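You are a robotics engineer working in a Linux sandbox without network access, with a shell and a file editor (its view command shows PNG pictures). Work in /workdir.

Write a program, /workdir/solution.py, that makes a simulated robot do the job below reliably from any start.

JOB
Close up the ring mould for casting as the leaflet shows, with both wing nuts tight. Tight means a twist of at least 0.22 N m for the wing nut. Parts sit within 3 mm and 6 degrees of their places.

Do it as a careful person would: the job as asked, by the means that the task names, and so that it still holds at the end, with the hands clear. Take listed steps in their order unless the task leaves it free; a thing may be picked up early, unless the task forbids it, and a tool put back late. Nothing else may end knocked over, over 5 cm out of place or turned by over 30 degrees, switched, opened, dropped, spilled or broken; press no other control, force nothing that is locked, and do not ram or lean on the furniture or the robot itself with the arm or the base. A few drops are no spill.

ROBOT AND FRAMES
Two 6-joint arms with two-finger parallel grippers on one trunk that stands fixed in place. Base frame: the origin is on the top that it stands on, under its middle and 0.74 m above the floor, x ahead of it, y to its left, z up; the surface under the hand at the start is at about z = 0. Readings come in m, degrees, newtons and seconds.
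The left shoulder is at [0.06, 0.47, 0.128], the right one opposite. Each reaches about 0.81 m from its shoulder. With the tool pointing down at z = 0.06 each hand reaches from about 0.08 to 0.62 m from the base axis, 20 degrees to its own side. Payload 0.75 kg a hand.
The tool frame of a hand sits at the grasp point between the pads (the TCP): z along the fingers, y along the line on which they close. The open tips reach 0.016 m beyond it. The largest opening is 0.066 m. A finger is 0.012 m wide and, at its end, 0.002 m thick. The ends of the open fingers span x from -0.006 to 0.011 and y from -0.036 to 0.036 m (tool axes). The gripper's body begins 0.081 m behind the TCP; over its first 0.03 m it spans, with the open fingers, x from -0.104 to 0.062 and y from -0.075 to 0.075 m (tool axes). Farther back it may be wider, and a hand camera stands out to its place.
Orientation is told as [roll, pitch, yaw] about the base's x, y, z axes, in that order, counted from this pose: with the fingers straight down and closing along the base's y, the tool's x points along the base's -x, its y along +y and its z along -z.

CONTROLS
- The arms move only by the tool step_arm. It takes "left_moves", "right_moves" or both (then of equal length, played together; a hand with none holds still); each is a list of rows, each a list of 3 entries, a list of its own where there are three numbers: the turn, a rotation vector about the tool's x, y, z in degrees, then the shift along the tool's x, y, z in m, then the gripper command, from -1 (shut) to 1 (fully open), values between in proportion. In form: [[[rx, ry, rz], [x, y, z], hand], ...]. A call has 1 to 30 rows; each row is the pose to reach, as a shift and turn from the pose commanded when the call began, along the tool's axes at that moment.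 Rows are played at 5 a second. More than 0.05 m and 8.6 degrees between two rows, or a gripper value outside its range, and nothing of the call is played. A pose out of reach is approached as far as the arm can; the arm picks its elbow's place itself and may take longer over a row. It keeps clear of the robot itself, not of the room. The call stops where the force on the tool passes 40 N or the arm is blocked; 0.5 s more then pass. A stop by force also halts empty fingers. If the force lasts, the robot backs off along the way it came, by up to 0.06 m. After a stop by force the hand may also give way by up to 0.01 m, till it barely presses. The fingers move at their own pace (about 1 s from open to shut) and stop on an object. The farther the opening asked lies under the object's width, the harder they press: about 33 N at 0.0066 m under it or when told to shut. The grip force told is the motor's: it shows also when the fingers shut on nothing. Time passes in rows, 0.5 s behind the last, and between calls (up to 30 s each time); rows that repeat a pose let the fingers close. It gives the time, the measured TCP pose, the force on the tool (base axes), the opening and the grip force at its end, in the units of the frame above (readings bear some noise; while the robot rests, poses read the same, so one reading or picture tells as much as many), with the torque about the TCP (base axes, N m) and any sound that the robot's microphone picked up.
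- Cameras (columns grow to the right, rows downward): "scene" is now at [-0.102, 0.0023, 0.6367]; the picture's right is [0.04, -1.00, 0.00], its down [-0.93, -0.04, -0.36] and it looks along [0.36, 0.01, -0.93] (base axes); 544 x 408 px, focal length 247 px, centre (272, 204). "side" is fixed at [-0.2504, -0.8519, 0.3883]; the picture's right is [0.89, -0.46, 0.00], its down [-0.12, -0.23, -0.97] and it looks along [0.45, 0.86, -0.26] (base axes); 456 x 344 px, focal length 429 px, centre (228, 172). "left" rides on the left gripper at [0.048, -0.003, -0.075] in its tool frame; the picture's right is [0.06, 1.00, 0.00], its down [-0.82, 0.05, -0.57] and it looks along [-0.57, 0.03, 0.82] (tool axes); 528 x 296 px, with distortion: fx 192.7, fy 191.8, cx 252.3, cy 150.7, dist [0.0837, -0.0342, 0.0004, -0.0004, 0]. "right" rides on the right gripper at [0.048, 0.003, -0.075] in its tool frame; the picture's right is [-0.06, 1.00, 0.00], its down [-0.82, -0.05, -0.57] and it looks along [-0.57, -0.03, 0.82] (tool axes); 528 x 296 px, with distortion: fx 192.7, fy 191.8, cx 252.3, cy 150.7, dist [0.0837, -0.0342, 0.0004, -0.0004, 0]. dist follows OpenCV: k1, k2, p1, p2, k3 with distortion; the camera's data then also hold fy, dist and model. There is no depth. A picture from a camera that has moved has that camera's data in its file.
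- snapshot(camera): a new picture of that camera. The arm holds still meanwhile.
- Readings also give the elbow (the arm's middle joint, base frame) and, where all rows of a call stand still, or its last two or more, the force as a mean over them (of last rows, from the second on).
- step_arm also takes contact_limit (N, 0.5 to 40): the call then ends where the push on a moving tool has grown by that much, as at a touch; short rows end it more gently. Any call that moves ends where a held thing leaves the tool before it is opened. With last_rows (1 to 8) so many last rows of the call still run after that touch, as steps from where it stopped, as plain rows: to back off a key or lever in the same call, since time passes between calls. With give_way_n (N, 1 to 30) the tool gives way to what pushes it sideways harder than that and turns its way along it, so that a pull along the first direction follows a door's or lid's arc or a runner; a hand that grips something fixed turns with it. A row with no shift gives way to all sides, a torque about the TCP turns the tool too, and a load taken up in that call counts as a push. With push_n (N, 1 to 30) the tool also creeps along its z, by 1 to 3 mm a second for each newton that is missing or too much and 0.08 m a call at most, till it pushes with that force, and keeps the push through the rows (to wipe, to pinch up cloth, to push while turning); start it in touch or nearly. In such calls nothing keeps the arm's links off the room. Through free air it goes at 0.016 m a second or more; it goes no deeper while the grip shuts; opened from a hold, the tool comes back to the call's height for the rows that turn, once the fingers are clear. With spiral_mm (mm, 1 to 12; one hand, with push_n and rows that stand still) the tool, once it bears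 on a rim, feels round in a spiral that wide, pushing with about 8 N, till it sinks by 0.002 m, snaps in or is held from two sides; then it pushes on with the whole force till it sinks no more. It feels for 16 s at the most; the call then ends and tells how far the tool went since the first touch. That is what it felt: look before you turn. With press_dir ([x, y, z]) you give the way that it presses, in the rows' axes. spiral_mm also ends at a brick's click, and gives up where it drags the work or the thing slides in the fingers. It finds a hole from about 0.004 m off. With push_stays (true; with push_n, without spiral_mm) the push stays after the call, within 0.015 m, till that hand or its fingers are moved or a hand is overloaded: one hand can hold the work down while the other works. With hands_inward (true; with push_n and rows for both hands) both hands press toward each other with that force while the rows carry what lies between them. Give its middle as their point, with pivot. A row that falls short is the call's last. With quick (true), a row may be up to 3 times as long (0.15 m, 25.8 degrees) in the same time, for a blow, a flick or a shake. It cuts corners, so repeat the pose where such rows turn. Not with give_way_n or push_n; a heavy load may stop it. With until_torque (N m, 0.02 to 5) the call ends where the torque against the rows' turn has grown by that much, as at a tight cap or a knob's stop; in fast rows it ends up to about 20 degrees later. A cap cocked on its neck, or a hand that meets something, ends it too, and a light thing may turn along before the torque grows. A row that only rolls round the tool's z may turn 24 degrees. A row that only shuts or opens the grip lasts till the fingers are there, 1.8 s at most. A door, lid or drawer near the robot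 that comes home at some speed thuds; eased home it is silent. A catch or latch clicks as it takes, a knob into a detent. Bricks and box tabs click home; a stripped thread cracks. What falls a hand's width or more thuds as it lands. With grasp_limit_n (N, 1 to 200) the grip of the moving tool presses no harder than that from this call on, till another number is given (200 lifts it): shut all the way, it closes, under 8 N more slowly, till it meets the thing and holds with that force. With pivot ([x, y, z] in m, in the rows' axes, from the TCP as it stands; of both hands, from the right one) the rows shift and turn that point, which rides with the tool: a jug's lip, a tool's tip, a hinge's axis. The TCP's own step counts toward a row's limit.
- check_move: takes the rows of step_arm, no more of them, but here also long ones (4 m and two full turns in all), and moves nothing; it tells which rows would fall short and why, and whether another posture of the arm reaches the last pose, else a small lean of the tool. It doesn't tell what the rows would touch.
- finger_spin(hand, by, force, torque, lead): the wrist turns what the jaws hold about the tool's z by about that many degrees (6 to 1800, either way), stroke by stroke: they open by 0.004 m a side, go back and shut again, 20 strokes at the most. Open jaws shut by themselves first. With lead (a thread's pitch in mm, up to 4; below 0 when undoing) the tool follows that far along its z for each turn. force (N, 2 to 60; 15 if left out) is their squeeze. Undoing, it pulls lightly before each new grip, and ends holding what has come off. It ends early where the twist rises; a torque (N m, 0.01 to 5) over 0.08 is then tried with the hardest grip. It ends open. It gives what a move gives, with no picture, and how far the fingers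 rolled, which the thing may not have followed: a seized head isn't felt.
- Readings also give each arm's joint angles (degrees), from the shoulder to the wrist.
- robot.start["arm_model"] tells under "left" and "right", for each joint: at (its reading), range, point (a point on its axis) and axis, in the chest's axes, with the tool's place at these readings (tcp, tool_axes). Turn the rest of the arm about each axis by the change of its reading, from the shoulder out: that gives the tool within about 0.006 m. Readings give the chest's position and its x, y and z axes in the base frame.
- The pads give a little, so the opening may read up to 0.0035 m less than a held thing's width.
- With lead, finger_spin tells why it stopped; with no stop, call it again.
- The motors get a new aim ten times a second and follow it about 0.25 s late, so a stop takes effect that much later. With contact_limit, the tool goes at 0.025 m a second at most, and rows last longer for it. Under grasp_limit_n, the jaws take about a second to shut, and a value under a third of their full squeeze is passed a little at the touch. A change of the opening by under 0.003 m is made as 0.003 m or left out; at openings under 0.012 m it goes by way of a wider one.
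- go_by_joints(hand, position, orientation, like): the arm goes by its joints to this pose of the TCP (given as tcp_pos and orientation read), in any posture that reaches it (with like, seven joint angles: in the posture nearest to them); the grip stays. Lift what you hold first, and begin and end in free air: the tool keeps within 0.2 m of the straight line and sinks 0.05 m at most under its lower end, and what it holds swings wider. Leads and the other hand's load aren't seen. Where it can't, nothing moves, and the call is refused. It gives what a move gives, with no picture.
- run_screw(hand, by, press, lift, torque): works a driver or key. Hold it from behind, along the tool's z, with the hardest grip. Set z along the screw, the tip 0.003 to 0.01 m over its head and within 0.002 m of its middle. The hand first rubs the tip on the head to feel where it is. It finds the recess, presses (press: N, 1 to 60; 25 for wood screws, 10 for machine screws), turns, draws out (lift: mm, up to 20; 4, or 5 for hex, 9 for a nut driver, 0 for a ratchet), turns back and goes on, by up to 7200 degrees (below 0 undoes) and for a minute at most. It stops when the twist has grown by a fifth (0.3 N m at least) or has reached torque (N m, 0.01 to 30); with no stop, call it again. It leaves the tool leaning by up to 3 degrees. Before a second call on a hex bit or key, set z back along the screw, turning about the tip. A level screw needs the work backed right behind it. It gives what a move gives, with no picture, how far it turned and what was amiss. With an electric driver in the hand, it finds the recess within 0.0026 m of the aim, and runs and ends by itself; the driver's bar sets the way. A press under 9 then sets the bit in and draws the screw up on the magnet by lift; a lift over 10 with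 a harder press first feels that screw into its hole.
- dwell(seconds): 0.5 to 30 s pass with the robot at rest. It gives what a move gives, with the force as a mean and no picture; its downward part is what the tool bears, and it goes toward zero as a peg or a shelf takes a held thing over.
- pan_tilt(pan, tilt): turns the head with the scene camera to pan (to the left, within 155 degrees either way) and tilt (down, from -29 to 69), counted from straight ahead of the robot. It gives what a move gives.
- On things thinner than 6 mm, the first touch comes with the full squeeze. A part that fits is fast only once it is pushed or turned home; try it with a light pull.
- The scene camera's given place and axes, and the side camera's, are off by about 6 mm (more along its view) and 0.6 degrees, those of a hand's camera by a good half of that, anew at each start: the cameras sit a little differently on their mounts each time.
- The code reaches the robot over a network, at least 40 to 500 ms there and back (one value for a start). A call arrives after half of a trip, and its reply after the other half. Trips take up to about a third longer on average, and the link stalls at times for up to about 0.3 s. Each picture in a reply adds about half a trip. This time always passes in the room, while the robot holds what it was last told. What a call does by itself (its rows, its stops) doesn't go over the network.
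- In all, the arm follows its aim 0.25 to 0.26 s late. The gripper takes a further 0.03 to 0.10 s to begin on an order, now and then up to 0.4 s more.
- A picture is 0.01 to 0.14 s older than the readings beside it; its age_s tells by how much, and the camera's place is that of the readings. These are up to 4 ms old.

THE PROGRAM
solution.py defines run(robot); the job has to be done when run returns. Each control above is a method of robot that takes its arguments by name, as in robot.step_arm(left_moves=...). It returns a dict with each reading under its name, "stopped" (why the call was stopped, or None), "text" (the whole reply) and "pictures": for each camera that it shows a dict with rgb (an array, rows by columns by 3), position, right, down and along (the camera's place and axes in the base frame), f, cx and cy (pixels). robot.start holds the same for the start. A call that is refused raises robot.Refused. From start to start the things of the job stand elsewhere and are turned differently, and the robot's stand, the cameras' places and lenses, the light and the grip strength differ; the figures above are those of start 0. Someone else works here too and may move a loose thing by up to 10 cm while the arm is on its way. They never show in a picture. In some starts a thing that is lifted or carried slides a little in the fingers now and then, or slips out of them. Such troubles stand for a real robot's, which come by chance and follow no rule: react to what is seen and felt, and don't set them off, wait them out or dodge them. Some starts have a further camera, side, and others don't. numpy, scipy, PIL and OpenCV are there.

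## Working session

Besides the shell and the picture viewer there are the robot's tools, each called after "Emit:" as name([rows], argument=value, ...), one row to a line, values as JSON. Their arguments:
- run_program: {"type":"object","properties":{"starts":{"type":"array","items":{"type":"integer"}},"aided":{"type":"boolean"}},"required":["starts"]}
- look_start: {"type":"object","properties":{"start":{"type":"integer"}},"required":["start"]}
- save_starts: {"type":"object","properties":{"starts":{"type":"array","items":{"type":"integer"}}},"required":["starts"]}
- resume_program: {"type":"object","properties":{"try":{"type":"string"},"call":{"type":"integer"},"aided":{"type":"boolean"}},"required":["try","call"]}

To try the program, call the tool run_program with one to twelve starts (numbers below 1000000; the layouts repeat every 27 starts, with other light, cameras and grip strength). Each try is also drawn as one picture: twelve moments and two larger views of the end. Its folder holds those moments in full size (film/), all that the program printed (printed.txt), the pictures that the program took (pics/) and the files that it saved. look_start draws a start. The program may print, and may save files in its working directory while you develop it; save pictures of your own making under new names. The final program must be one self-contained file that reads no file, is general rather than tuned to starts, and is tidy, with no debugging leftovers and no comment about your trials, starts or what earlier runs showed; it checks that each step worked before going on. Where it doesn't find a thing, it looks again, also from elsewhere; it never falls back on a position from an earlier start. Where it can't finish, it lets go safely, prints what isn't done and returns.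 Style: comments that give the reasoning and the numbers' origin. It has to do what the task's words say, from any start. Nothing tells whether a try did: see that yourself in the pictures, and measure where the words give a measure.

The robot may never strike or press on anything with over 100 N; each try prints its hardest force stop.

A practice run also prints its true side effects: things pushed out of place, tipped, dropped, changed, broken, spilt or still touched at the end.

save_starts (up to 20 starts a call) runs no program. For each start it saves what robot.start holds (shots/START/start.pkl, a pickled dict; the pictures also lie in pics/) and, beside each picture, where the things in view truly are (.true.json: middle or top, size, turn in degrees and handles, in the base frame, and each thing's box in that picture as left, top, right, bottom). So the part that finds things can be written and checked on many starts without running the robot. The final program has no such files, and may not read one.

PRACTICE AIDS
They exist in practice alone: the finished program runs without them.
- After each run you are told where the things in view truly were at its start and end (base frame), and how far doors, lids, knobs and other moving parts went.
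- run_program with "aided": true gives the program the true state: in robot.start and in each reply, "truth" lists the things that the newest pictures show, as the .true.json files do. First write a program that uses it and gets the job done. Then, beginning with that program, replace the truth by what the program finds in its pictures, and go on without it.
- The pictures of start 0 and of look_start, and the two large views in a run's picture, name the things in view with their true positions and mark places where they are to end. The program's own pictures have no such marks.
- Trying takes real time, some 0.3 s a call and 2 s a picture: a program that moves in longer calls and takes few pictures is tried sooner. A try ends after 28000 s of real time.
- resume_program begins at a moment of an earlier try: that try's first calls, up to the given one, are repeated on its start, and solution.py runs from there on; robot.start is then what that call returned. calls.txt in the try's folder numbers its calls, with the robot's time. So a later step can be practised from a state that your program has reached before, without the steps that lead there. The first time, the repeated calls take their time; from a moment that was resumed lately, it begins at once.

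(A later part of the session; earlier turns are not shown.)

```bash
cd /workdir; cat src/00_head.py src/70_bench.py src/75_planning.py
```

```text
"""Closes up the ring mould as its leaflet shows, and draws both wing nuts tight.

The order is: two dowel pins, four slot cores, the upper half, the pouring bush, two washers, two wing nuts.

- The arms' readings are off by millimetres and degrees, which is more than the seats forgive. So each
  arm learns its own errors from its pictures of the bolted lower half, and adds one before each fit.
- The parts are found by their colours on the mat, and placed by their edges in a close picture.
- For each part, the arm and the grip are chosen that have room both where it lies and at its seat.
  If there are none, the part is first put down where there is room, or a neighbour is moved.
- A grip is checked by the fingers' opening, a fit by the depth reached and by a picture, a started
  thread by a light pull, a tight nut by its twist and its height.
- After a hitch (a part has been moved, has slipped or doesn't go in) it is looked for and taken anew.
"""

import itertools
from typing import NamedTuple

import cv2
import numpy as np
from numpy.linalg import norm
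from scipy.linalg import block_diag
from scipy.ndimage import distance_transform_edt, gaussian_filter1d
from scipy.spatial.transform import Rotation


# ---------------------------------------------------------------- the bench


class Hitch(Exception):
    """Something didn't work as planned."""


GROUND = lattice(np.arange(-0.08, 0.5, 0.025), np.arange(-0.55, 0.58, 0.025), [0.015])  # where a part may lie
POST_FOOT = Shape(POST, [circle(0, 0, z, 50, 40) for z in (0, 40)])
# For calibrating the left arm, and mirrored the right: the TCP from the mould (mm), yaw and pitch. Two are spare.
POSTURES = [(40, 200, 120, -90, -15), (40, 30, 130, -20, 10), (20, 0, 100, 70, 0), (0, 50, 80, -90, 0),
            (0, 100, 110, -45, 0), (30, -20, 100, 20, -10)]
SURE = 0.7  # the mark of a part that needs no second look


def shown_ground(view, camera, hiders):
    """How well (0 to 0.9) the view's lens would show a part at each place of GROUND from this pose."""
    points = carry(inverse(camera), GROUND)
    worth = np.clip((0.42 - norm(points, axis=1)) / 0.14, 0, 0.9) * (points[:, 2] > 0.05)
    for step in (X, Y, -X, -Y):
        worth *= view.shows(view.project(points + 0.018 * step))
    shown = np.flatnonzero(worth)
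    for solid in hiders:
        worth[shown[solid.hides(GROUND[shown], camera[:3, 3], 5 * MM)]] = 0
    return worth


def near(place, reach):
    """For each place of GROUND a weight that falls off with the distance from this place."""
    return np.exp(-0.5 * (norm(GROUND[:, :2] - place[:2], axis=1) / reach) ** 2)


class Bench:
    """What is known of the table, and the moves and looks that keep it known. One arm works at a time."""

    def __init__(self, robot):
        self.robot = robot
        self.arms = [Arm(robot, side) for side in ("right", "left")]
        self.mould = None
        self.others, self.loose, self.fitted = [], [], []
        self.held, self.carrier = None, None  # a thing whose pose is in the frame of a tool, and that tool's arm
        self.pictures, self.guesses, self.earlier = [], [], []
        self.vantages = []
        self.last_place = np.zeros(3)  # where to look first for something that is missing
        self.lost = 0  # how many parts the last survey left unaccounted for

    # ---- moving

    def fixtures(self):
        lower_half = [] if self.mould is None else LOWER_HALF.moved(self.mould).solids
        return POST + FEET + lower_half + solids_of(self.others + self.fitted)

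    def obstacles(self, but=None):
        return self.fixtures() + solids_of([thing for thing in self.loose if thing is not but])

    def outline(self, arm):
        """Points on the arm's hand and on what it holds, in the tool's frame."""
        points = hand_points(max(arm.opening, arm.width))
        if self.held and arm is self.carrier:
            points = np.vstack([points, carry(self.held.frame, self.held.kind.skin)])
        return points

    def travel(self, arm, goal):
        path = route(arm, arm.angles, goal, self.outline(arm), self.obstacles())
        if path is None:
            raise Hitch(f"the {arm.side} arm has no free way")
        if arm.follow(path):
            arm.take_aim()
            raise Hitch(f"the {arm.side} arm was stopped on its way")
        if arm.adrift or norm(arm.tool[:3, 3] - goal[:3, 3]) > 6 * MM:
            arm.take_aim()
            arm.move(goal)

    def park(self, arm):
        goal = hand_pose(arm.chain.shoulder * [1, 1, 0] + [0.2, 0, 0.25])
        if norm(arm.tool[:3, 3] - goal[:3, 3]) > 0.03:
            self.travel(arm, goal)

    def go(self, arm, goal):
        for other in self.arms:
            if other is not arm:
                self.park(other)
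        self.travel(arm, goal)

    # ---- getting ready

    def get_ready(self):
        for arm in self.arms:
            # Nothing is known of the table yet, so the hand is drawn toward its shoulder before it swings.
            arm.take_aim()
            foot = arm.chain.shoulder * [1, 1, 0]
            out = arm.tool[:3, 3] * [1, 1, 0] - foot
            yaw = np.degrees(np.arctan2(out[1], out[0]))
            arm.move(hand_pose(foot + 0.22 * out / norm(out) + 0.25 * Z, yaw), rest=0)
            self.park(arm)
        if not any(self.overview(pan) for pan in (0, 20, -20)):
            raise Hitch("the mould's lower half wasn't found")
        self.last_place = self.mould[:3, 3]
        for arm in self.arms:
            self.calibrate(arm)

    def overview(self, pan):
        """Finds the lower half and the other large things in a picture from the head."""
        self.robot.pan_tilt(pan=pan, tilt=69)
        view = View(self.robot.snapshot(camera="scene")["pictures"]["scene"])
        # The camera's given pose is off by a centimetre on the table; the foot of its own post shows by how much.
        trials = [shift(x, y) for x, y in lattice(around(0.03, 0.002), around(0.03, 0.002))]
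        post = locate(view, view.camera, POST_FOOT, np.eye(4), leeway(0.01, 0.01, 10, 0.1), trials, spread=1)
        if post.share > 0.45:
            view.camera = inverse(post.frame) @ view.camera
        # The lower half is bolted down square to the robot, where both arms reach it.
        ahead = shift(0.18, 0, MOULD_TOP)
        trials = [shift(x, y) @ ahead @ turn(Z, yaw) for x, y, yaw in lattice(*[around(0.1, 0.004)] * 2, around(3, 3))]
        fit = locate(view, view.camera, LOWER_HALF, ahead, leeway(0.01, 2, 50, 0.1), trials, spread=1)
        if fit.share < 0.4:
            return False
        self.mould, self.others = fit.frame, []
        colours = Colours(view, self.fixtures() + [s for arm in self.arms for s in arm_solids(arm, True)], fine=1.0)
        wanted = {kind: kind.count for kind in OTHERS + [UPPER_HALF]}
        things = best_of([thing for kind in wanted for thing in colours.guesses(kind)], wanted)
        for thing in things:
            thing.frame = close_fit(view, thing, leeway(0.01, 3, 8, 0.1)).frame
        self.others = [thing for thing in things if thing.kind in OTHERS]
        self.loose = self.earlier = [thing for thing in things if thing.kind in PARTS]
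        return True

    def calibrate(self, arm):
        """Lets the arm see the mould from postures that tell its joints' errors apart."""
        side, views = np.sign(arm.chain.shoulder[1]), []
        for x, y, z, yaw, pitch in POSTURES:
            if len(arm.sightings) < 4:
                self.go(arm, hand_pose(self.mould[:3, 3] + np.array([x, y * side, z]) * MM, yaw * side, pitch))
                views.append(self.sight_mould(arm))
        if len(arm.sightings) < 3:
            raise Hitch(f"the {arm.side} hand's camera doesn't make out the mould")
        for view in views:
            view.camera = arm.links(view.angles)[-1] @ arm.lens
            self.take_in(arm, view)
        tools = np.array([hand_pose((x, y, 0.17), yaw)
                          for x, y, yaw in lattice(np.arange(0, 0.37, 0.06), around(0.54, 0.06), range(0, 360, 45))])
        solids = self.fixtures()
        usable = comfort(arm, tools, tools, WIDEST, solids + GUARDED) > -2.6
        usable &= norm(tools[:, :2, 3] - arm.chain.shoulder[:2], axis=1) > 0.18
        self.vantages += [(arm, tool, shown_ground(views[0], tool @ arm.lens, solids)) for tool in tools[usable]]

    # ---- looking

    def sight_mould(self, arm):
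        """Takes a picture, and corrects the arm's idea of its place by where the mould shows in it."""
        view = arm.look()
        halves = sum((thing.kind.shape for thing in self.fitted if thing.kind is UPPER_HALF), LOWER_HALF)
        hiders = solids_of([thing for thing in self.fitted if thing.kind is not UPPER_HALF])
        if self.held:
            hiders += [solid.moved(arm.tool) for solid in self.held.solids]
        doubt, is_new = arm.doubt_at(view, self.mould), len(arm.sightings) < 2
        trials = trials_near(self.mould, 2 * doubt, 5000 if is_new else 500)
        fit = locate(view, view.camera, halves, self.mould, doubt, trials, spread=3 if is_new else 2, hiders=hiders)
        if fit.share > 0.5:
            arm.learn(view, self.mould, fit)
        return view

    def wanted(self):
        """How many of each part ought to lie on the table."""
        return {kind: kind.count - sum(thing.kind is kind for thing in self.fitted) for kind in PARTS}

    def look_afresh(self):
        """Forgets the pictures, since things may have been moved. What they showed still counts a little."""
        self.pictures, self.guesses, self.earlier = [], [], self.loose

    def take_in(self, arm, view):
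        """Brings the list of loose parts up to date with a hand's picture."""
        robot = [solid for other in self.arms for solid in arm_solids(other, other is not arm)]
        colours, wanted = Colours(view, self.fixtures() + robot), self.wanted()
        self.pictures.append(colours)
        fresh = [thing for kind in PARTS if wanted[kind] for thing in colours.guesses(kind)]
        self.guesses = distinct(weighed(thing, self.pictures, self.loose, 0.3, 0.25) for thing in self.guesses + fresh)
        known = [weighed(thing, self.pictures, self.loose, thing.mark, 0.5) for thing in self.earlier]
        self.loose = best_of(self.guesses + known, wanted)

    def missing(self):
        return sum(self.wanted().values()) - sum(thing.mark > SURE for thing in self.loose)

    def survey(self, kind):
        """Looks over the table till the parts are accounted for. One that stays lost waits for its kind's turn."""
        need = 0.05 + near(self.last_place, 0.15)
        for colours in self.pictures:
            need *= 1 - 0.7 * shown_ground(colours.view, colours.view.camera, self.fixtures())
        for _ in range(16):
            if self.missing() <= self.lost and any(thing.kind is kind and thing.mark > SURE for thing in self.loose):
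                break
            unsure = sum(near(thing.middle, 0.02) for thing in self.loose if thing.mark <= SURE)
            # A vantage near a hand counts a little more, which saves ways.
            arm, tool, worth = max(self.vantages, key=lambda v: v[2] @ (need * (1 + 10 * unsure))
                                   / (1 + norm(v[1][:3, 3] - v[0].tool[:3, 3])))
            need *= 1 - worth
            arm.opening = WIDEST
            self.go(arm, tool)
            self.take_in(arm, arm.look())
        self.lost = self.missing()

    def strays(self, kind):
        """Where the survey's pictures show the edges of such a part, the likeliest first.

        The colours tell a part from the mat only. One that was dropped may lie on the mould, or be
        seen against the robot's post or the floor.
        """
        solids = self.fixtures() + solids_of([thing for thing in self.loose if thing.mark > SURE])
        spots = lattice(np.arange(AREA[0, 0], 0.5, 3 * MM), np.arange(*AREA[:, 1], 3 * MM), [0.0])
        on_mould = LOWER_HALF.solids[0].moved(self.mould).distance(spots + 0.01 * Z) < 0
        spots[on_mould, 2] = self.mould[2, 3] + (0 if self.wanted()[UPPER_HALF] else PLATE)
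        things = []
        for rest in kind.rests:
            middles = spots + Thing(kind, rest.frame, rest).middle
            is_free = np.min([solid.distance(middles) for solid in solids], 0) > 2 * MM
            things += outlines(kind, rest, spots[is_free], self.pictures)

        def best_first(things, cost):
            return sorted(things, key=lambda thing: cost * norm(thing.middle - self.last_place) - thing.mark)

        things = best_first(things, 0.3)[:12]
        for thing in things:
            thing.mark = np.mean([close_fit(colours.view, thing, leeway(0.05, 5, 2, 0.3), colours.hiders).share
                                  for colours in self.pictures if colours.sees(thing.middle[None])[0]])
        return best_first([thing for thing in things if thing.mark > 0.5], 1)

    def dropped_half(self):
        """The upper half as the survey's pictures show it, or None. Large as it is, it may have landed on something."""
        pictures = [Colours(colours.view, solids_of(self.others)) for colours in self.pictures
                    if norm(colours.view.camera[:2, 3] - self.last_place[:2]) < 0.3]
        # The lower half has much the same outline.
        lower_half = LOWER_HALF.solids[0].moved(self.mould)
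        things = [thing for thing in propped(UPPER_HALF, self.last_place, pictures)
                  if thing.mark > 0.6 and lower_half.distance(thing.frame[:3, 3]) > 0]
        return max(things, key=lambda thing: thing.mark, default=None)


# ---------------------------------------------------------------- which hand takes what, and how


class Seat(NamedTuple):
    frame: np.ndarray  # of the part when it is home
    depth: float  # how far above that it meets the seat's rim; 0 for a place on the table


class Plan(NamedTuple):
    mark: float
    arm: Arm
    grip: Grip
    opening: float
    thing: Thing
    like: np.ndarray  # which of the thing's like poses the grip is counted in
    seat: Seat


BACK = shift(z=-45 * MM)  # from a grip to where the hand looks at it; the tips then clear the tallest part
LIFT = shift(z=40 * MM)  # a part that has been gripped is raised so far, over its neighbours
HOVER = 15 * MM  # a carried part halts so far above its seat's rim
RELEASE = 8 * MM  # the fingers open by so much to let go
SPOTS = lattice(np.arange(0.02, 0.37, 0.02), around(0.34, 0.02))  # where a part may be put down


def off_the_table(tools):
    """The tool poses, raised by up to 2 mm where the finger tips would scrape the table."""
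    raised = np.array(tools)
    raised[:, 2, 3] += np.clip(0.5 * MM - lowest(raised, hand_points(10 * MM)), 0, 2 * MM)
    return raised


def places_at(spots, rest):
    """The ways to turn a part that has this rest at these spots on the table."""
    return [Seat(spot @ turn(Z, yaw) @ rest.frame, 0) for spot in spots for yaw in range(0, 360, 30)]


def best_seat(arm, hold, width, seats, solids):
    """The seat at which a hand that holds a part so has the most room, and its mark."""
    # A part that is to lie on its side may as well lie on the opposite one.
    seats = seats + [seat._replace(frame=seat.frame @ turn(Z, 180)) for seat in seats if seat.frame[2, 2] < 0.9]
    tools = np.array([shift(z=2 * MM) @ seat.frame @ inverse(hold) for seat in seats])
    lifts = np.array([shift(z=seat.depth + HOVER) for seat in seats])
    marks = comfort(arm, tools, lifts @ tools, width + RELEASE, solids + GUARDED)
    return seats[marks.argmax()], marks.max()


class Planner(Bench):
    """Chooses the arm and the grip that suit both the place where a part lies and the one where it goes."""

    def __init__(self, robot):
        super().__init__(robot)
        self.failed = []  # arm and tool pose of each grip that went wrong since the last part was fitted
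        self.refuted = []  # and the things that a close look didn't bear out
        self.guarded = GUARDED  # what a hand keeps out of when it takes a part

    def grip_marks(self, arm, tools, opening, thing):
        """How good each tool pose is for taking the thing."""
        return comfort(arm, tools, tools @ BACK, opening, self.obstacles(thing) + self.guarded)

    def has_failed(self, arm, tools):
        """For each tool pose, whether this arm has just failed within 20 mm and 20 degrees of it."""
        failed = np.zeros(len(tools), bool)
        for tool in (tool for other, tool in self.failed if other is arm):
            gaps = np.array([gap_between(tool, other) for other in tools])
            failed |= (norm(gaps[:, :3], axis=1) < np.radians(20)) & (norm(gaps[:, 3:], axis=1) < 0.02)
        return failed

    def plan(self, things, seats):
        """The arm, the grip, the thing and the seat that leave the most room, or None."""
        kind, best = things[0].kind, None
        around_seats = self.obstacles(things[0] if len(things) == 1 else None)
        ways = [grip for grip in kind.grips if grip.seats or not seats[0].depth]
        for grip, arm in itertools.product(ways, self.arms):
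            if best and best.mark > -4.5 - grip.cost:  # no pair of poses is more comfortable than that
                break
            seat, seat_mark = best_seat(arm, inverse(grip.tool), grip.width, seats, around_seats)
            if seat_mark == -np.inf:
                continue
            # Fingers that open wide forgive more, but need more room.
            for thing, (play, cost) in itertools.product(things, ((14 * MM, 0), (8 * MM, 2))):
                tools = off_the_table(thing.frame @ kind.likes @ grip.tool)
                picks = self.grip_marks(arm, tools, grip.width + play, thing)
                picks[self.has_failed(arm, tools)] = -np.inf
                mark = picks.max() + seat_mark - grip.cost - cost
                if mark > (best.mark if best else -np.inf):
                    best = Plan(mark, arm, grip, grip.width + play, thing, kind.likes[picks.argmax()], seat)
        return best

    def has_way(self, plan):
        """Whether the plan's hand can carry its part to the seat; the head's post may be in the way."""
        arm, tool, thing = plan.arm, plan.grip.tool, plan.thing
        points = np.vstack([hand_points(plan.grip.width), carry(inverse(tool), thing.kind.skin)])
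        start, goal = LIFT @ thing.frame @ plan.like @ tool, shift(z=plan.seat.depth + HOVER) @ plan.seat.frame @ tool
        return route(arm, arm.solve(start), goal, points, self.obstacles(thing)) is not None

    def free_spots(self, kind, but=None):
        """Places on the table that have room for such a part and for the fingers, the best first."""
        spots = np.array([shift(x, y) for x, y in SPOTS])
        room = clearance(spots, np.zeros((1, 3)), self.obstacles(but), 1.0) - kind.rests[0].size / 2
        # More than 45 mm is of no use; near the mould both arms reach best.
        marks = np.minimum(room, 0.045) - 0.1 * norm(SPOTS - self.mould[:2, 3], axis=1)
        chosen = []
        for index in np.argsort(-marks):
            if room[index] > 0.02 and all(norm(spots[index] - other) > 0.05 for other in chosen):
                chosen.append(spots[index])
        return chosen[:12]

    def stopover(self, thing, seats):
        """A plan that puts the thing down where a hand can take it on to a seat, or None. It is the best of four."""
        kind, found = thing.kind, []
        for spot, rest in itertools.product(self.free_spots(kind, thing), dict.fromkeys([kind.rests[0], thing.rest])):
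            places = places_at([spot], rest)
            if len(found) == 4 or not self.plan([thing], places):
                continue
            onward = [self.plan([Thing(kind, place.frame, rest)], seats) for place in places]
            marks = np.array([plan.mark if plan else -np.inf for plan in onward])
            places = [place for place, mark in zip(places, marks) if mark > marks.max() - 2]
            if places and (plan := self.plan([thing], places)) and self.has_way(plan):
                found.append(plan._replace(mark=plan.mark + marks.max()))
        return max(found, key=lambda plan: plan.mark, default=None)

    def clearing(self, thing):
        """A plan that takes away a neighbour that crowds the thing, or else takes the thing to open ground; or None."""
        def gap(other):
            return min(solid.distance(thing.middle) for solid in other.solids)

        crowd = sorted((other for other in self.loose if other is not thing and gap(other) < 0.07), key=gap)
        for other in crowd + [thing]:
            spots = [spot for spot in self.free_spots(other.kind) if norm(spot[:3, 3] - thing.middle) > 0.1]
            if spots and (plan := self.plan([other], places_at(spots[:4], other.rest))) and self.has_way(plan):
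                return plan
        return None

    def candidates(self, kind):
        """The parts of this kind that are worth going for. If none shows on the mat, the likeliest stray."""
        def is_new(thing):
            return not any(thing.is_much_like(other) for other in self.refuted)

        if kind is UPPER_HALF and self.pictures and (half := self.dropped_half()):
            self.loose = [other for other in self.loose if other.kind is not kind] + [half]
            return [half]
        things = [thing for thing in self.loose if thing.kind is kind and (thing.mark > SURE or is_new(thing))]
        if things:
            return things
        for thing in filter(is_new, self.strays(kind)):
            if self.plan([thing], places_at(self.free_spots(kind)[:4], thing.rest)):
                self.loose = [other for other in self.loose if other.mark > SURE or not other.overlaps(thing)] + [thing]
                return [thing]
        raise Hitch(f"no {kind.name} was found")

    def choose(self, kind, seats):
        """The next move that brings a part of this kind nearer to one of these seats."""
        things = self.candidates(kind)
        spun = [seat._replace(frame=seat.frame @ spin) for seat in seats for spin in kind.spins]
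        # The guard's reach is only roughly known, so a part that lies within it is still tried for at last.
        for guarded in (GUARDED, []):
            self.guarded = guarded
            plans = itertools.chain([self.plan(things, spun)], (self.stopover(thing, spun) for thing in things),
                                    map(self.clearing, things))
            if plan := next(filter(None, plans), None):
                return plan
        self.failed = []  # with no other way left, those grips get another chance
        raise Hitch(f"no hand can take a {kind.name} to its seat")
```

```bash
cd /workdir; ls runs | tail -20; cat dev/sum.sh; cat dev/hooks.py | head -150; cat dev/m1.py
```

```text
042_start1087
043_start2709
043_start2710
043_start2714
043_start2715
043_start2716
043_start2718
044_start2705
044_start2713
044_start2719
044_start2722
044_start2724
044_start2725
045_start2709
045_start2724
045_start2725
046_start1070
046_start2724
046_start3003
046_start3011
#!/bin/bash
for d in runs/$1_*; do echo "== $d"; grep -E "HITCH|BLOCKED|STOPOVER|NO THREAD|REFUSED|SOUND|Traceback|Error|END|STOPPED" $d/log.txt | grep -v "torque grew" | cut -c1-${2:-170}; done
LAST={}
_locate=locate
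def locate(view,camera,shape,prior,*a,**k):
    f=_locate(view,camera,shape,prior,*a,**k);LAST.update(view=view,fit=f,prior=prior,camera=camera.copy());LAST['all']=LAST.get('all',[])[-3:]+[f];return f
def short(t): return '%s%s(%.0f,%.0f)%.2f'%(t.kind.name.split()[-1][:4],'' if t.rest is t.kind.rests[0] else 'L',*t.middle[:2]*1e3,t.mark)
def fitlog(): f=LAST['fit'];return '%s sh %.2f mk %.2f'%(dm(gap_between(LAST['prior'],f.frame)),f.share,f.mark)
hook(Bench,'overview',after=lambda r,b,j,pan:log('overview',r,j.mould is not None and (j.mould[:3,3]*1e3,heading(j.mould)),[short(t) for t in j.others+j.loose]))
def a_sight(r,b,j,arm): log('  sight',arm.side,fitlog());keep('mould',r,LAST['camera'],LAST['fit'].frame,[plain(t) for t in j.fitted],plain(j.held),arm.lens,ROBOT.truth,j.mould)
hook(Bench,'sight_mould',after=a_sight)
def a_take(r,b,j,arm,view):
    log('  take_in',arm.side,arm.tool[:3,3],'%d/%d'%(len(j.loose),sum(j.wanted().values())),'%.1fs'%(time.process_time()-b),[short(t) for t in j.loose if t.mark<=SURE or (ROBOT.truth and 0)])
    keep('take',view,[plain(t) for t in j.loose],[plain(t) for t in j.fitted+j.others],ROBOT.truth,j.mould,[(s.frame,s.half,s.is_round) for o in j.arms for s in arm_solids(o,o is not arm)])
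hook(Bench,'take_in',lambda *a:time.process_time(),a_take)
hook(Bench,'travel')
hook(Bench,'strays',lambda *a:time.process_time(),lambda r,b,j,k:log('STRAYS',[short(t)+tr(j,k,t.frame) for t in r],'%.0fs'%(time.process_time()-b)))
hook(Bench,'survey',lambda j,*a:ROBOT.n,lambda r,b,j,*a:(b!=ROBOT.n and log('surveyed',[short(t) for t in j.loose]),j.held or checkpoint(j)))
def a_plan(r,b,j,kind,seats):
    log('PLAN',kind.name,r and '%s %.1f lean %.0f cost %.1f open %.0f %s -> %s%s'%(r.arm.side,r.mark,angle_between(r.grip.tool[:3,2],-Z),r.grip.cost,r.opening*1e3,short(r.thing),r.seat.frame[:3,3]*1e3,'' if r.seat.depth else ' STOPOVER'),'%.1fs'%(time.process_time()-b),'call',ROBOT.n)
hook(Planner,'choose',lambda *a,**k:time.process_time(),a_plan)
def a_again(r,b,j,arm,thing): log('  again',fitlog(),'from plan',dm(gap_between(thing.frame,r.frame)),tr(j,r.kind,r.frame))
hook(Fitter,'find_again',after=a_again)
hook(Fitter,'reach_in',after=lambda r,b,j,arm,tool:log('  reached' if r else '  REACH BLOCKED',err(arm,tool),arm.reads('contact_force')))
hook(Fitter,'pick',after=lambda r,b,j,p:log('  picked',p.arm.width,p.arm.reads('gripper_force'),'hold',dm(gap_between(inverse(p.grip.tool),j.held.frame))))
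hook(Fitter,'check_hold')
def a_hold(r,b,j,arm,view,*a):
    log('  hold',dm(gap_between(arm.tool@b,arm.tool@j.held.frame)),arm.width,tr(j,j.held.kind,arm.tool@j.held.frame))
    keep('held',view,arm.lens,plain(j.held),b,arm.tool,ROBOT.truth,j.mould,None)
hook(Fitter,'measure_slide',lambda j,*a:j.held.frame.copy(),a_hold)
hook(Fitter,'measure_tilt',lambda j,*a:j.held.frame.copy(),lambda r,b,j,arm,view:log('  tilt',dm(gap_between(arm.tool@b,arm.tool@j.held.frame)),tr(j,j.held.kind,arm.tool@j.held.frame)))
hook(Fitter,'aim_at_stud',after=lambda r,b,j,arm,seat:log('  stud',fitlog(),(r.frame-seat.frame)[:2,3]*1e3))
hook(Fitter,'line_up',lambda *a:ROBOT.n,lambda r,b,j,arm,seat:log('  lined',ROBOT.n-b,j.offset(arm,seat)*1e3-[0,0,seat.depth*1e3]))
hook(Fitter,'lower',after=lambda r,b,j,arm,seat,*a:log('  lowered' if r else '  BLOCKED',j.offset(arm,seat)*1e3,arm.reads('contact_force')))
hook(Fitter,'start_thread',after=lambda r,b,j,arm,seat:log('  thread' if r else '  NO THREAD',j.offset(arm,seat)*1e3,arm.reads('contact_force'),arm.width,np.degrees(arm.angles[5])))
hook(Fitter,'insert');hook(Fitter,'fit');hook(Fitter,'set_down',after=lambda *a:log('  set down'))
def a_fit(r,b,j,arm,thing,doubt):
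    log('  seat',fitlog(),tr(j,thing.kind,thing.frame),'t',ROBOT.t);keep('seat',LAST['view'],thing.kind.name,thing.frame,r.frame,ROBOT.truth,j.mould)
hook(Fitter,'fit_of',after=a_fit)
hook(Job,'do');hook(Job,'free_hand');hook(Job,'take_nut')
def a_turn(r,b,j,arm,nut,deg,**k):
    log('  turn %.0f j6 %.0f'%(deg,np.degrees(arm.angles[5])),'w',arm.width,'off',(arm.tool[:3,3]-nut.frame[:3,3])*1e3,'z %.1f'%((nut.frame[2,3]-j.mould[2,3])*1e3),'F',arm.reads('contact_force'),'Tz',arm.reads('torque')[2],'n',ROBOT.n)
hook(Job,'turn_nut',after=a_turn)
hook(Job,'tighten',lambda j,nut:checkpoint(j,'tighten'),lambda r,b,j,nut:log('TIGHT',ROBOT.t))
hook(Fitter,'note_hold',lambda j,*a:j.held.frame.copy(),lambda r,b,j,arm,d:log('  noted',dm(gap_between(arm.tool@b,arm.tool@j.held.frame))[3:],tr(j,j.held.kind,arm.tool@j.held.frame)))
hook(Bench,'dropped_half',lambda *a:time.process_time(),lambda r,b,j:log('  DROPPED HALF',r and (short(r),'tilt %.1f z %.1f'%(angle_between(r.frame[:3,2],Z),r.frame[2,3]*1e3),tr(j,r.kind,r.frame)),len(j.pictures),'%.0fs'%(time.process_time()-b)))
def main(robot): real_run(robot)
```

```bash
cd /workdir; grep -n "PLAN upper" runs/046_start3011/log.txt; awk '/PLAN upper/{c++} c>=1' runs/046_start3011/log.txt | head -120 | cut -c1-200
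```

```text
124:PLAN upper half right -5.8 lean 0 cost 1.0 open 50 half(228,-352)1.05 -> [197.85   2.45  24.05] 0.2s call 274
135:PLAN upper half right -5.9 lean 0 cost 1.0 open 50 half(227,-352)0.97 -> [197.85   2.45  24.05] 3.9s call 289
172:PLAN upper half right -5.1 lean 0 cost 0.0 open 50 half(340,-300)1.00 -> [197.85   2.45  24.05] 0.1s call 412
PLAN upper half right -5.8 lean 0 cost 1.0 open 50 half(228,-352)1.05 -> [197.85   2.45  24.05] 0.2s call 274
  take_in right [ 0.23 -0.35  0.08] 6/6 1.4s ['half(228,-351)0.61']
  again [ 0.07 -0.2  -0.57 -0.12  0.05 -0.11] sh 0.95 mk 0.38 from plan [ 0.07 -0.2  -0.58 -0.59  0.76 -0.11] T[1.8 0.7 0.1] tilt 0 yaw -88.0
  reached [ 0.13 -0.11 -0.6   0.07 -0.37  0.77] [0.  0.  1.7]
  noted [0. 0. 0.] T[1.8 0.3 0.1] tilt 0 yaw -88.0
STOPPED step_arm stopped in row 7 (right hand): the held thing left the tool; the commanded pose is now the measured one
HITCH in check_hold : the upper half slipped out of the fingers t 563.2 call 287
  take_in right [ 0.24 -0.3   0.17] 6/6 1.4s []
surveyed ['half(228,-355)0.83', 'bush(87,-39)1.06', 'wash(317,185)1.00', 'wash(13,-232)0.97', 'nut(244,-174)0.95', 'nut(302,-117)0.89']
CHECKPOINT 289 t 567.9 
  DROPPED HALF ('half(227,-352)0.97', 'tilt 0.5 z -0.0', 'T[ 2.5 -0.5  0.1] tilt 0 yaw -87.0') 1 4s
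PLAN upper half right -5.9 lean 0 cost 1.0 open 50 half(227,-352)0.97 -> [197.85   2.45  24.05] 3.9s call 289
  take_in right [ 0.23 -0.35  0.08] 6/6 1.4s ['half(227,-352)0.68']
  again [-0.16  0.2  -0.37  0.4  -0.73  0.12] sh 0.94 mk 0.37 from plan [-0.17  0.2   0.01 -0.02 -0.66  0.11] T[ 2.4  0.1 -0. ] tilt 0 yaw -87.0
  reached [-0.2   0.17 -0.41 -0.29  0.   -0.81] [ 0.4 -0.2  3. ]
  noted [-0.25 -0.01  0.  ] T[ 2.7  1.2 -0. ] tilt 0 yaw -87.0
  picked 0.0357 24.3 hold [ 0.01 -0.08 -0.5   0.28 -0.   -1.03]
  sight right [0. 0. 0. 0. 0. 0.] sh 0.00 mk 0.00
  hold [0. 0. 0. 0. 0. 0.] 0.0347 T[ 6.9 -0.1 -4.2] tilt 26 yaw -78.0
  tilt [ 0.47 -1.02 -0.84 -1.41  0.14 -1.32] T[ 8.6 -0.1 -2.9] tilt 26 yaw -78.0
  lined 13 [ 32.99 -11.75   5.11]
  BLOCKED [ 33.94 -11.98  28.19] [  3.6 -20.   11.2]
  sight right [0. 0. 0. 0. 0. 0.] sh 0.00 mk 0.00
  tilt [-0.11  0.17 -0.04  1.19 -0.21  0.23] T[ 7.7 -0.5 -2.9] tilt 22 yaw -80.0
  lined 13 [ 35.26 -12.     4.22]
  BLOCKED [ 35.66 -12.33  27.01] [  5.2 -14.8   9.4]
  sight right [0. 0. 0. 0. 0. 0.] sh 0.00 mk 0.00
  tilt [ 0.14 -1.76  0.91  1.82 -0.01 -0.46] T[ 7.2 -0.1 -2.7] tilt 19 yaw -80.0
  lined 13 [ 33.35 -12.23   4.42]
  BLOCKED [ 33.45 -12.43  28.12] [  4.8 -16.8  11.9]
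  sight right [0. 0. 0. 0. 0. 0.] sh 0.00 mk 0.00
  tilt [-0.51 -1.46 -0.37  1.41 -0.3  -0.55] T[ 7.3 -0.2 -2.4] tilt 20 yaw -80.0
  lined 13 [ 35.53 -12.86   3.81]
  BLOCKED [ 35.34 -13.42  27.42] [  5.6 -13.5   9. ]
  sight right [0. 0. 0. 0. 0. 0.] sh 0.00 mk 0.00
  tilt [ 0.44 -3.28 -0.11  2.08  0.3   0.56] T[ 6.9 -0.4 -3.1] tilt 22 yaw -80.0
  lined 13 [ 37.38 -13.39   4.01]
  BLOCKED [ 37.28 -13.99  27.02] [  6.6 -17.1   5.5]
  sight right [0. 0. 0. 0. 0. 0.] sh 0.00 mk 0.00
  tilt [ 0.44  1.99 -0.32 -0.14  0.01 -0.23] T[ 6.5 -0.7 -4. ] tilt 17 yaw -80.0
  lined 13 [ 33.46 -11.65   5.01]
  BLOCKED [ 33.42 -11.95  28.71] [  6.4 -12.2   9.7]
HITCH in insert : the upper half doesn't go into its seat t 823.1 call 398
  hold [0. 0. 0. 0. 0. 0.] 0.0347 T[ 5.7  1.4 -7.8] tilt 4 yaw -79.0
  lined 8 [0.09 0.34 6.75]
  lowered [1.66 0.83 4.2 ] [-3.9 -3.3 16.7]
  set down
CHECKPOINT 412 t 843.7 
PLAN upper half right -5.1 lean 0 cost 0.0 open 50 half(340,-300)1.00 -> [197.85   2.45  24.05] 0.1s call 412
  take_in right [ 0.34 -0.3   0.08] 6/6 1.5s []
  again [ 0.01 -0.36 13.63  4.95  0.61  0.17] sh 0.97 mk 0.38 from plan [ 0.01 -0.36 14.09  5.27  0.98  0.17] T[ 1.9  1.  -0.1] tilt 0 yaw -76.0
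  reached [-0.04  0.11  0.04  0.36  0.21 -0.28] [0.3 0.4 2. ]
  noted [0. 0. 0.] T[ 2.   1.1 -0.1] tilt 0 yaw -76.0
  picked 0.0357 24.0 hold [ 0.01 -0.01  0.04  0.44 -0.   -1.19]
  sight right [0. 0. 0. 0. 0. 0.] sh 0.00 mk -1.00
  hold [0. 0. 0. 0. 0. 0.] 0.0357 T[0.3 0.1 1.5] tilt 0 yaw -89.0
  tilt [ 0.28 -0.07  0.02  0.06  0.1  -0.05] T[0.3 0.1 1.6] tilt 0 yaw -89.0
  lined 7 [-0.25 -0.21  2.08]
  lowered [ 0.66  0.34 -1.05] [ 0.5 -0.9  2. ]
  sight right [ 0.04  0.02 -0.05  0.63 -0.07 -1.03] sh 0.88 mk 0.26
  seat [ 0.05 -0.08 -0.09  0.2   0.07 -0.78] sh 0.92 mk 0.28 T[0. 0. 0.] tilt 0 yaw -90.0 t 897.0
CHECKPOINT 449 t 897.0 
PLAN pouring bush right -6.5 lean 15 cost 1.0 open 46 bush(87,-39)1.06 -> [197.85   2.45  44.05] 1.6s call 449
  take_in right [ 0.1  -0.03  0.08] 5/5 0.3s []
  again [ 0.   -0.01 -0.   -0.62 -0.35 -0.03] sh 1.00 mk 0.37 from plan [ 0.   -0.01 -0.    0.09  0.26 -0.03] T[0.6 0.3 0.1] tilt 0 yaw -4.0
  reached [-0.15  0.03  0.2  -1.   -0.37 -0.71] [-1.2 -1.   1.9]
  noted [0. 0. 0.] T[0.6 0.5 0.1] tilt 0 yaw -4.0
  picked 0.0309 24.3 hold [-0.06 -0.06  0.07 -0.56  0.02 -2.34]
  sight right [ 0.15 -0.16 -0.02  0.21  0.46 -0.62] sh 0.97 mk 0.40
  hold [0. 0. 0. 0. 0. 0.] 0.0309 T[ 0.1  0.  -0.2] tilt 0 yaw -18.0
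  tilt [0. 0. 0. 0. 0. 0.] T[ 0.1  0.  -0.2] tilt 0 yaw -18.0
  lined 3 [0.26 0.25 1.52]
  lowered [-0.13  0.02  0.52] [ 1.3 -0.4  8.6]
  sight right [ 0.03 -0.1   0.03  0.17  0.24 -0.59] sh 0.93 mk 0.43
  seat [-0.15 -0.03  0.44 -0.03  0.2   0.15] sh 0.96 mk 0.47 T[-0.  0.  0.] tilt 0 yaw -18.0 t 938.6
CHECKPOINT 479 t 938.6 
PLAN washer right -8.9 lean 0 cost 0.0 open 38 wash(13,-232)0.97 -> [198.69 -76.55  37.05] 2.9s call 479
  take_in right [ 0.01 -0.23  0.06] 4/4 0.3s []
  again [-0.02 -0.12 -0.02  0.55 -0.15 -0.83] sh 0.81 mk 0.32 from plan [-0.02 -0.12 -0.02  2.63 -1.9  -0.83] T[-1.9  1.   1.4] tilt 0 yaw 92.0
  reached [ 0.02 -0.07  0.08  0.21  0.4   0.22] [ 1.6 -1.7 14.1]
  noted [0. 0. 0.] T[-1.8  0.9  1.4] tilt 0 yaw 93.0
  picked 0.0228 23.9 hold [ 0.03  0.08 -0.02 -0.03 -0.    0.02]
  sight right [-0.09  0.02  0.13  0.03 -0.24 -0.52] sh 0.91 mk 0.28
  stud [-0.   -0.   -0.   -0.45  0.72  0.  ] sh 0.62 mk 0.10 [-0.45  0.72]
  sight right [-0.04 -0.15  0.05  0.06  0.08 -0.23] sh 0.94 mk 0.16
  hold [0. 0. 0. 0. 0. 0.] 0.0228 T[0.9 0.7 0.5] tilt 0 yaw -87.0
  tilt [0. 0. 0. 0. 0. 0.] T[0.9 0.7 0.5] tilt 0 yaw -87.0
  lined 7 [-0.29  0.53  2.5 ]
  lowered [-0.19 -0.57 -1.14] [-1.7 -1.   6.3]
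  sight right [-0.   -0.06  0.04 -0.05  0.2  -0.26] sh 0.88 mk 0.19
  seat [ 0.03  0.18 -0.    0.66 -0.3  -0.54] sh 1.00 mk 0.60 T[ 0.4  0.3 -0.5] tilt 0 yaw -87.0 t 991.3
CHECKPOINT 512 t 991.3 
PLAN washer left -8.9 lean 0 cost 0.0 open 38 wash(317,185)1.00 -> [197.01  81.44  37.05] 1.9s call 512
  take_in left [0.32 0.19 0.06] 3/3 0.1s []
  again [-0.02  0.06 -0.01 -0.38  0.13 -0.35] sh 0.84 mk 0.33 from plan [-0.02  0.06 -0.01  1.81  1.32 -0.35] T[ 0.3 -0.7  0.9] tilt 0 yaw 39.0
  reached [-0.06 -0.14  0.13  0.69 -0.64  0.83] [ 0.4 -0.8  1.3]
  noted [-0.24  0.07  0.  ] T[-0.2 -0.1  0.9] tilt 0 yaw 38.0
  picked 0.0228 24.2 hold [ 0.21  0.02 -0.47 -0.87 -0.01  0.25]
  sight left [ 0.1  -0.12  0.07  0.64  0.57 -0.27] sh 0.94 mk 0.47
  stud [ 0.    0.    0.    0.24 -0.73  0.  ] sh 0.62 mk 0.13 [ 0.24 -0.73]
  sight left [-0.13  0.    0.12  0.37  0.35 -0.25] sh 0.95 mk 0.30
  hold [-0.   0.  -0.  -0.   0.  -2.5] 0.0228 T[0.6 0.  2.2] tilt 0 yaw 54.0
  tilt [0. 0. 0. 0. 0. 0.] T[0.6 0.  2.2] tilt 0 yaw 54.0
  lined 3 [-0.22  0.6   1.73]
  BLOCKED [ 0.33 -0.11  7.74] [-1.   0.9  7.8]
  sight left [ 0.04 -0.08  0.08  0.22  0.3  -0.34] sh 0.89 mk 0.31
  tilt [0. 0. 0. 0. 0. 0.] T[0.6 0.3 2.5] tilt 1 yaw 54.0
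  lined 7 [ 0.57 -0.47  2.45]
  lowered [-0.28  1.08 -1.65] [ 0.2 -0.4  1.2]
  sight left [-0.02 -0.14  0.05  0.25  0.28 -0.24] sh 0.95 mk 0.44
  seat [-0.08  0.11 -0.    0.29  1.06 -0.44] sh 0.96 mk 0.59 T[-0.2  1.7 -0.5] tilt 0 yaw 53.0 t 1058.8
CHECKPOINT 556 t 1058.8 
PLAN wing nut right -5.5 lean 0 cost 0.0 open 30 nut(246,-174)0.83 -> [198.24 -75.83  48.05] 0.0s call 556
  take_in right [ 0.24 -0.17  0.06] 2/2 0.3s []
  again [ 0.03  0.04  1.08  0.07  0.1  -0.08] sh 0.83 mk 0.34 from plan [ 0.03  0.04  0.3  -0.55  0.45 -0.08] T[0.4 0.7 0.6] tilt 0 yaw 54.0
  reached [ 0.04 -0.07 -0.01 -0.31 -0.07 -0.33] [-0.4  2.   1.9]
  noted [0.43 0.26 0.  ] T[0.3 0.4 0.6] tilt 0 yaw 53.0
  picked 0.0153 24.2 hold [-0.33  0.2  -0.62 -0.34  0.04 -0.41]
  sight right [ 0.04 -0.07  0.01 -0.07  0.19 -0.03] sh 0.99 mk 0.32
  hold [-0.  -0.   0.   0.   0.  -2.5] 0.0153 T[0.4 0.4 1.9] tilt 1 yaw -176.0
```

```bash
cd /workdir; grep -h "lined" runs/04[0-6]_*/log.txt 2>/dev/null | python3 -c "
import sys,re,numpy as np
v=[]
for l in sys.stdin:
    m=re.findall(r'-?\d+\.\d*',l)
    try:
        x=[float(a) for a in m[-3:]]
        v.append(np.hypot(x[0],x[1]))
    except: pass
v=np.array(v);print(len(v),np.sort(v)[::-1][:30])
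"; grep -h "  tilt" runs/04[0-6]_*/log.txt | head -5; grep -h "  hold" runs/04[0-6]_*/log.txt | head -5
```

```text
271 [39.70587488 37.7857182  37.2460414  35.52175953 35.43012983 35.02003141
  2.59123523  1.84805303  1.75114248  1.4848569   1.2886039   1.20673112
  1.10571244  1.09772492  1.07070071  1.02489024  0.8357033   0.82492424
  0.8005623   0.7930952   0.79259069  0.7915807   0.79025312  0.78771822
  0.78549348  0.78549348  0.78025637  0.78        0.77987178  0.77175126]
  tilt [0. 0. 0. 0. 0. 0.] T[ 0.4  0.3 -0.9] tilt 0 yaw -124.0
  tilt [0. 0. 0. 0. 0. 0.] T[ 1.8 -0.6  1. ] tilt 0 yaw -166.0
  tilt [0. 0. 0. 0. 0. 0.] T[-0.  -0.6  0.4] tilt 0 yaw 170.0
  tilt [0. 0. 0. 0. 0. 0.] T[ 0.7 -0.3  0.9] tilt 0 yaw 90.0
  tilt [0. 0. 0. 0. 0. 0.] T[ 0.3 -0.3  0.8] tilt 0 yaw -90.0
  hold [0. 0. 0. 0. 0. 0.] 0.0309 T[ 0.4  0.3 -0.9] tilt 0 yaw -124.0
  hold [0. 0. 0. 0. 0. 0.] 0.0086 T[ 1.8 -0.6  1. ] tilt 0 yaw -166.0
  hold [0. 0. 0. 0. 0. 0.] 0.0084 T[-0.  -0.6  0.4] tilt 0 yaw 170.0
  hold [0. 0. 0. 0. 0. 0.] 0.0154 T[ 0.7 -0.3  0.9] tilt 0 yaw 90.0
  hold [0. 0. 0. 0. 0. 0.] 0.0373 T[ 0.3 -0.3  0.8] tilt 0 yaw -90.0
```

```bash
cd /workdir; cat dev/tools.py; cat dev/w1.py; cat dev/edit.py; sed -n 1,201p src/20_parts.py | grep -n -i -A14 "UPPER_HALF ="
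```

```text
import os,sys,pickle,glob;os.chdir('/workdir');sys.path[:0]=['/workdir','/workdir/dev']
from lib import *
from mont import mont
np.set_printoptions(precision=2,suppress=True,linewidth=170)
def show(v,items,box=None,size=400,gamma=0.7,text=None):
    if box is None:
        uv=np.vstack([i[0] for i in items]);c=(uv.min(0)+uv.max(0))/2;r=max((uv.max(0)-uv.min(0)).max()/2+8,16);box=(c[0]-r,c[1]-r,2*r,2*r)
    if box=='all': box=(0,0,v.width,v.height)
    S=size/box[2];im=(255*(v.rgb[...,::-1]/255.)**gamma).astype(np.uint8)
    im=cv2.warpAffine(im,np.array([[S,0,-S*box[0]],[0,S,-S*box[1]]],float),(size,int(round(box[3]*S))),flags=cv2.INTER_CUBIC)
    for uv,col in items:
        for u in (uv-box[:2])*S:
            if np.all(abs(u)<3000): cv2.circle(im,(int(u[0]*8),int(u[1]*8)),9,col,-1,cv2.LINE_AA,3)
    if text: cv2.putText(im,str(text),(3,14),0,0.45,(0,255,255),1)
    return im
def over(v,shape,frame,col=(0,0,255),camera=None):
    camera=v.camera if camera is None else camera
    e=shape.seen_from(carry(inverse(frame),camera[:3,3]));return v.project(carry(inverse(camera)@frame,e[:,:3])),col
def unview(d):
    b=d['blind'];b=b if b.ndim==2 else np.unpackbits(b)[:d['height']*d['width']].reshape(d['height'],d['width'])
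    v=View.__new__(View);v.__dict__.update(d|{'rgb':d['rgb'].astype(np.float32),'blind':b.astype(np.float32),'_evidence':{}});return v
def kept(run,tags=None):
    f=open(glob.glob('runs/%03d_*/keep.pkl'%run)[0] if isinstance(run,int) else run+'/keep.pkl','rb')
    while True:
        try: o=pickle.load(f)
        except Exception: return
        for k in (o if isinstance(o,list) else [o]):
            if tags is None or k[0] in tags: yield tuple(unview(x) if isinstance(x,dict) and 'rgb' in x else x for x in k)
def crop(v,p,r=45,size=300,gamma=0.7,items=(),text=None):
    c=v.pixels(np.array(p,float));return show(v,list(items),(c[0]-r,c[1]-r,2*r,2*r),size,gamma,text)
KN={k.name:k for k in PARTS+OTHERS}
KINDS={'dowel pin':PIN,'slot core':CORE,'upper mould half':UPPER_HALF,'pouring bush':BUSH,'thick washer':WASHER,'wing nut':NUT}
def unplain(p): return None if p is None else Thing(KN[p[0]],p[1],KN[p[0]].rests[p[2]],p[3])
def Wof(M):
    m=M[:3,3];return pose([min((0.146,0.196),key=lambda x:abs(x-m[0])),min((-.05,0,.05),key=lambda x:abs(x-m[1])),MOULD_TOP])@inverse(M)
def dm(t): return np.r_[np.degrees(t[:3]),t[3:]*1e3]
def upright(T,M):
    "true upright things on the table, in the run's frame"
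    out=[]
    for t in T:
        k=KINDS.get(t['name'])
        if k and t['tilt']<3 and t['foot_top_z'][0]<0.002: out.append(Thing(k,inverse(Wof(M))@shift(*t['centre'][:2])@turn(Z,t['yaw']-(90 if k in(CORE,UPPER_HALF) else 0))))
    return out
from tools import *
import re
rows=[]
for d in sorted(glob.glob('runs/04[6-9]*')):
    if not os.path.exists(d+'/log.txt') or not os.path.exists(d+'/keep.pkl') or 'noted' not in open(d+'/log.txt').read(): continue
    L=open(d+'/log.txt').read().split('\n')
    H=list(kept(d,['held']))
    i=-1;cur=None
    for l in L:
        if l.startswith('PLAN'):
            m=re.match(r'PLAN (.*) (left|right) .* lean (\d+)',l);cur=m and dict(kind=m[1],side=m[2],lean=int(m[3]),stop='STOPOVER' in l,first=True)
        elif l.startswith('  noted') and cur: cur['c']=np.array(re.search(r'\[(.*?)\]',l)[1].split(),float)
        elif l.startswith('  picked') and cur: cur['h']=np.array(re.search(r'\[(.*?)\]',l)[1].split(),float)
        elif l.startswith('  hold'):
            i+=1
            if cur and cur['first'] and not cur['stop'] and 'h' in cur and i<len(H):
                cur['first']=False
                _,view,lens,held,b,tool,T,M,_=H[i]
                t=unplain(held);c=carry(Wof(M)@tool@b,Z*t.kind.height/2)
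                TT=[x for x in T or [] if KINDS.get(x['name']) is t.kind]
                if not TT: continue
                x=min(TT,key=lambda x:norm(np.array(x['centre'])-c));e=np.array(x['centre'])-c
                way=np.cross(tool[:3,1],Z);way/=norm(way)
                sx=np.sign(way@tool[:3,0])
                ex,ey=e@way*sx*1e3,e@tool[:3,1]*1e3
                n=norm(cur['c']);cx=min((n,-n),key=lambda v:abs(cur['h'][3]-v))
                rows.append((d,cur['kind'],cur['side'],cur['lean'],cx,cur['h'][3],ex,ey,e[2]*1e3,i))
pickle.dump(rows,open('dev/w1.pkl','wb'))
for k in KN:
    R=np.array([r[4:9] for r in rows if r[1]==k and abs(r[8])<3])
    if len(R):
        c,h,ex,ey,ez=R.T
        print(k,len(R),'c mean %.2f sd %.2f | ex mean %.2f sd %.2f | without: mean %.2f sd %.2f | ey %.2f sd %.2f | slope %.2f'%(c.mean(),c.std(),ex.mean(),ex.std(),(ex+c).mean(),(ex+c).std(),ey.mean(),ey.std(),0))
        print('   rms at gain',[(g,round(float(np.sqrt(np.mean((ex+(1-g)*c)**2))),2)) for g in (0,.25,.5,.75,1)])
for r in rows:
    if abs(r[6])>1.5 or abs(r[4])>1.5: print(r[0],r[1:4],np.round(r[4:9],1))
def sub(f,a,b):
    s=open('/workdir/src/'+f).read(); assert s.count(a)==1,(f,a,s.count(a)); open('/workdir/src/'+f,'w').write(s.replace(a,b))
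def between(f,a,b,new):
    s=open('/workdir/src/'+f).read(); assert s.count(a)==1,(f,a,s.count(a)); i=s.index(a); j=s.index(b,i); open('/workdir/src/'+f,'w').write(s[:i]+new+s[j:])
112:UPPER_HALF = Kind("upper half", 1, "light", Shape(
113-    [block(0, 0, 106, 192, 0, 13), rod(0, 0, 18, 0, 34)],
114-    [rectangle(0, 0, 13, 106, 192, 5), circle(0, 0, 34, 18), circle(0, 0, 34, 8.4)]
115-    + [circle(x, y, 13, 5.25, 12) for x, y in DOWEL_HOLES] + [circle(x, y, 13, 4.5, 12) for x, y in STUDS]
116-    + [rectangle(x, y, 13, 16.8, 38.8) for x, y in POCKETS]),
117-    34, 180, ways=[grip for spin in (90, 0, 45, 135) for grip in grips(19, 36, [0], spin, abs(spin - 90) / 90)])
118-BUSH = Kind("pouring bush", 1, "dark",
119-            Shape([rod(0, 0, 16, 13, 40), rod(0, 0, 8, 0, 13)],
120-                  [circle(0, 0, z, r, n) for z, r, n in ((40, 16, 24), (40, 13.3, 24), (13, 16, 24), (0, 8, 12))],
121-                  [rod(0, 0, 16, 14, 40), rod(0, 0, 8, 0, 12)]),
122-            # It lies on its cup, or on the edges of both cup and spigot.
123-            40, 0, fallen=[tipped(Y, 20, 16), tipped(Y, 20, 17.3, 57)],
124-            ways=grips(26, 32, LEANS) + grips(26, 32, ACROSS, seats=False) + end_grips(40))
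125-WASHER = Kind("washer", 2, "dark",
126-              Shape([rod(0, 0, 12, 0, 5)], [circle(0, 0, z, r, n) for z in (0, 5) for r, n in ((12.1, 24), (4.5, 12))]),
```

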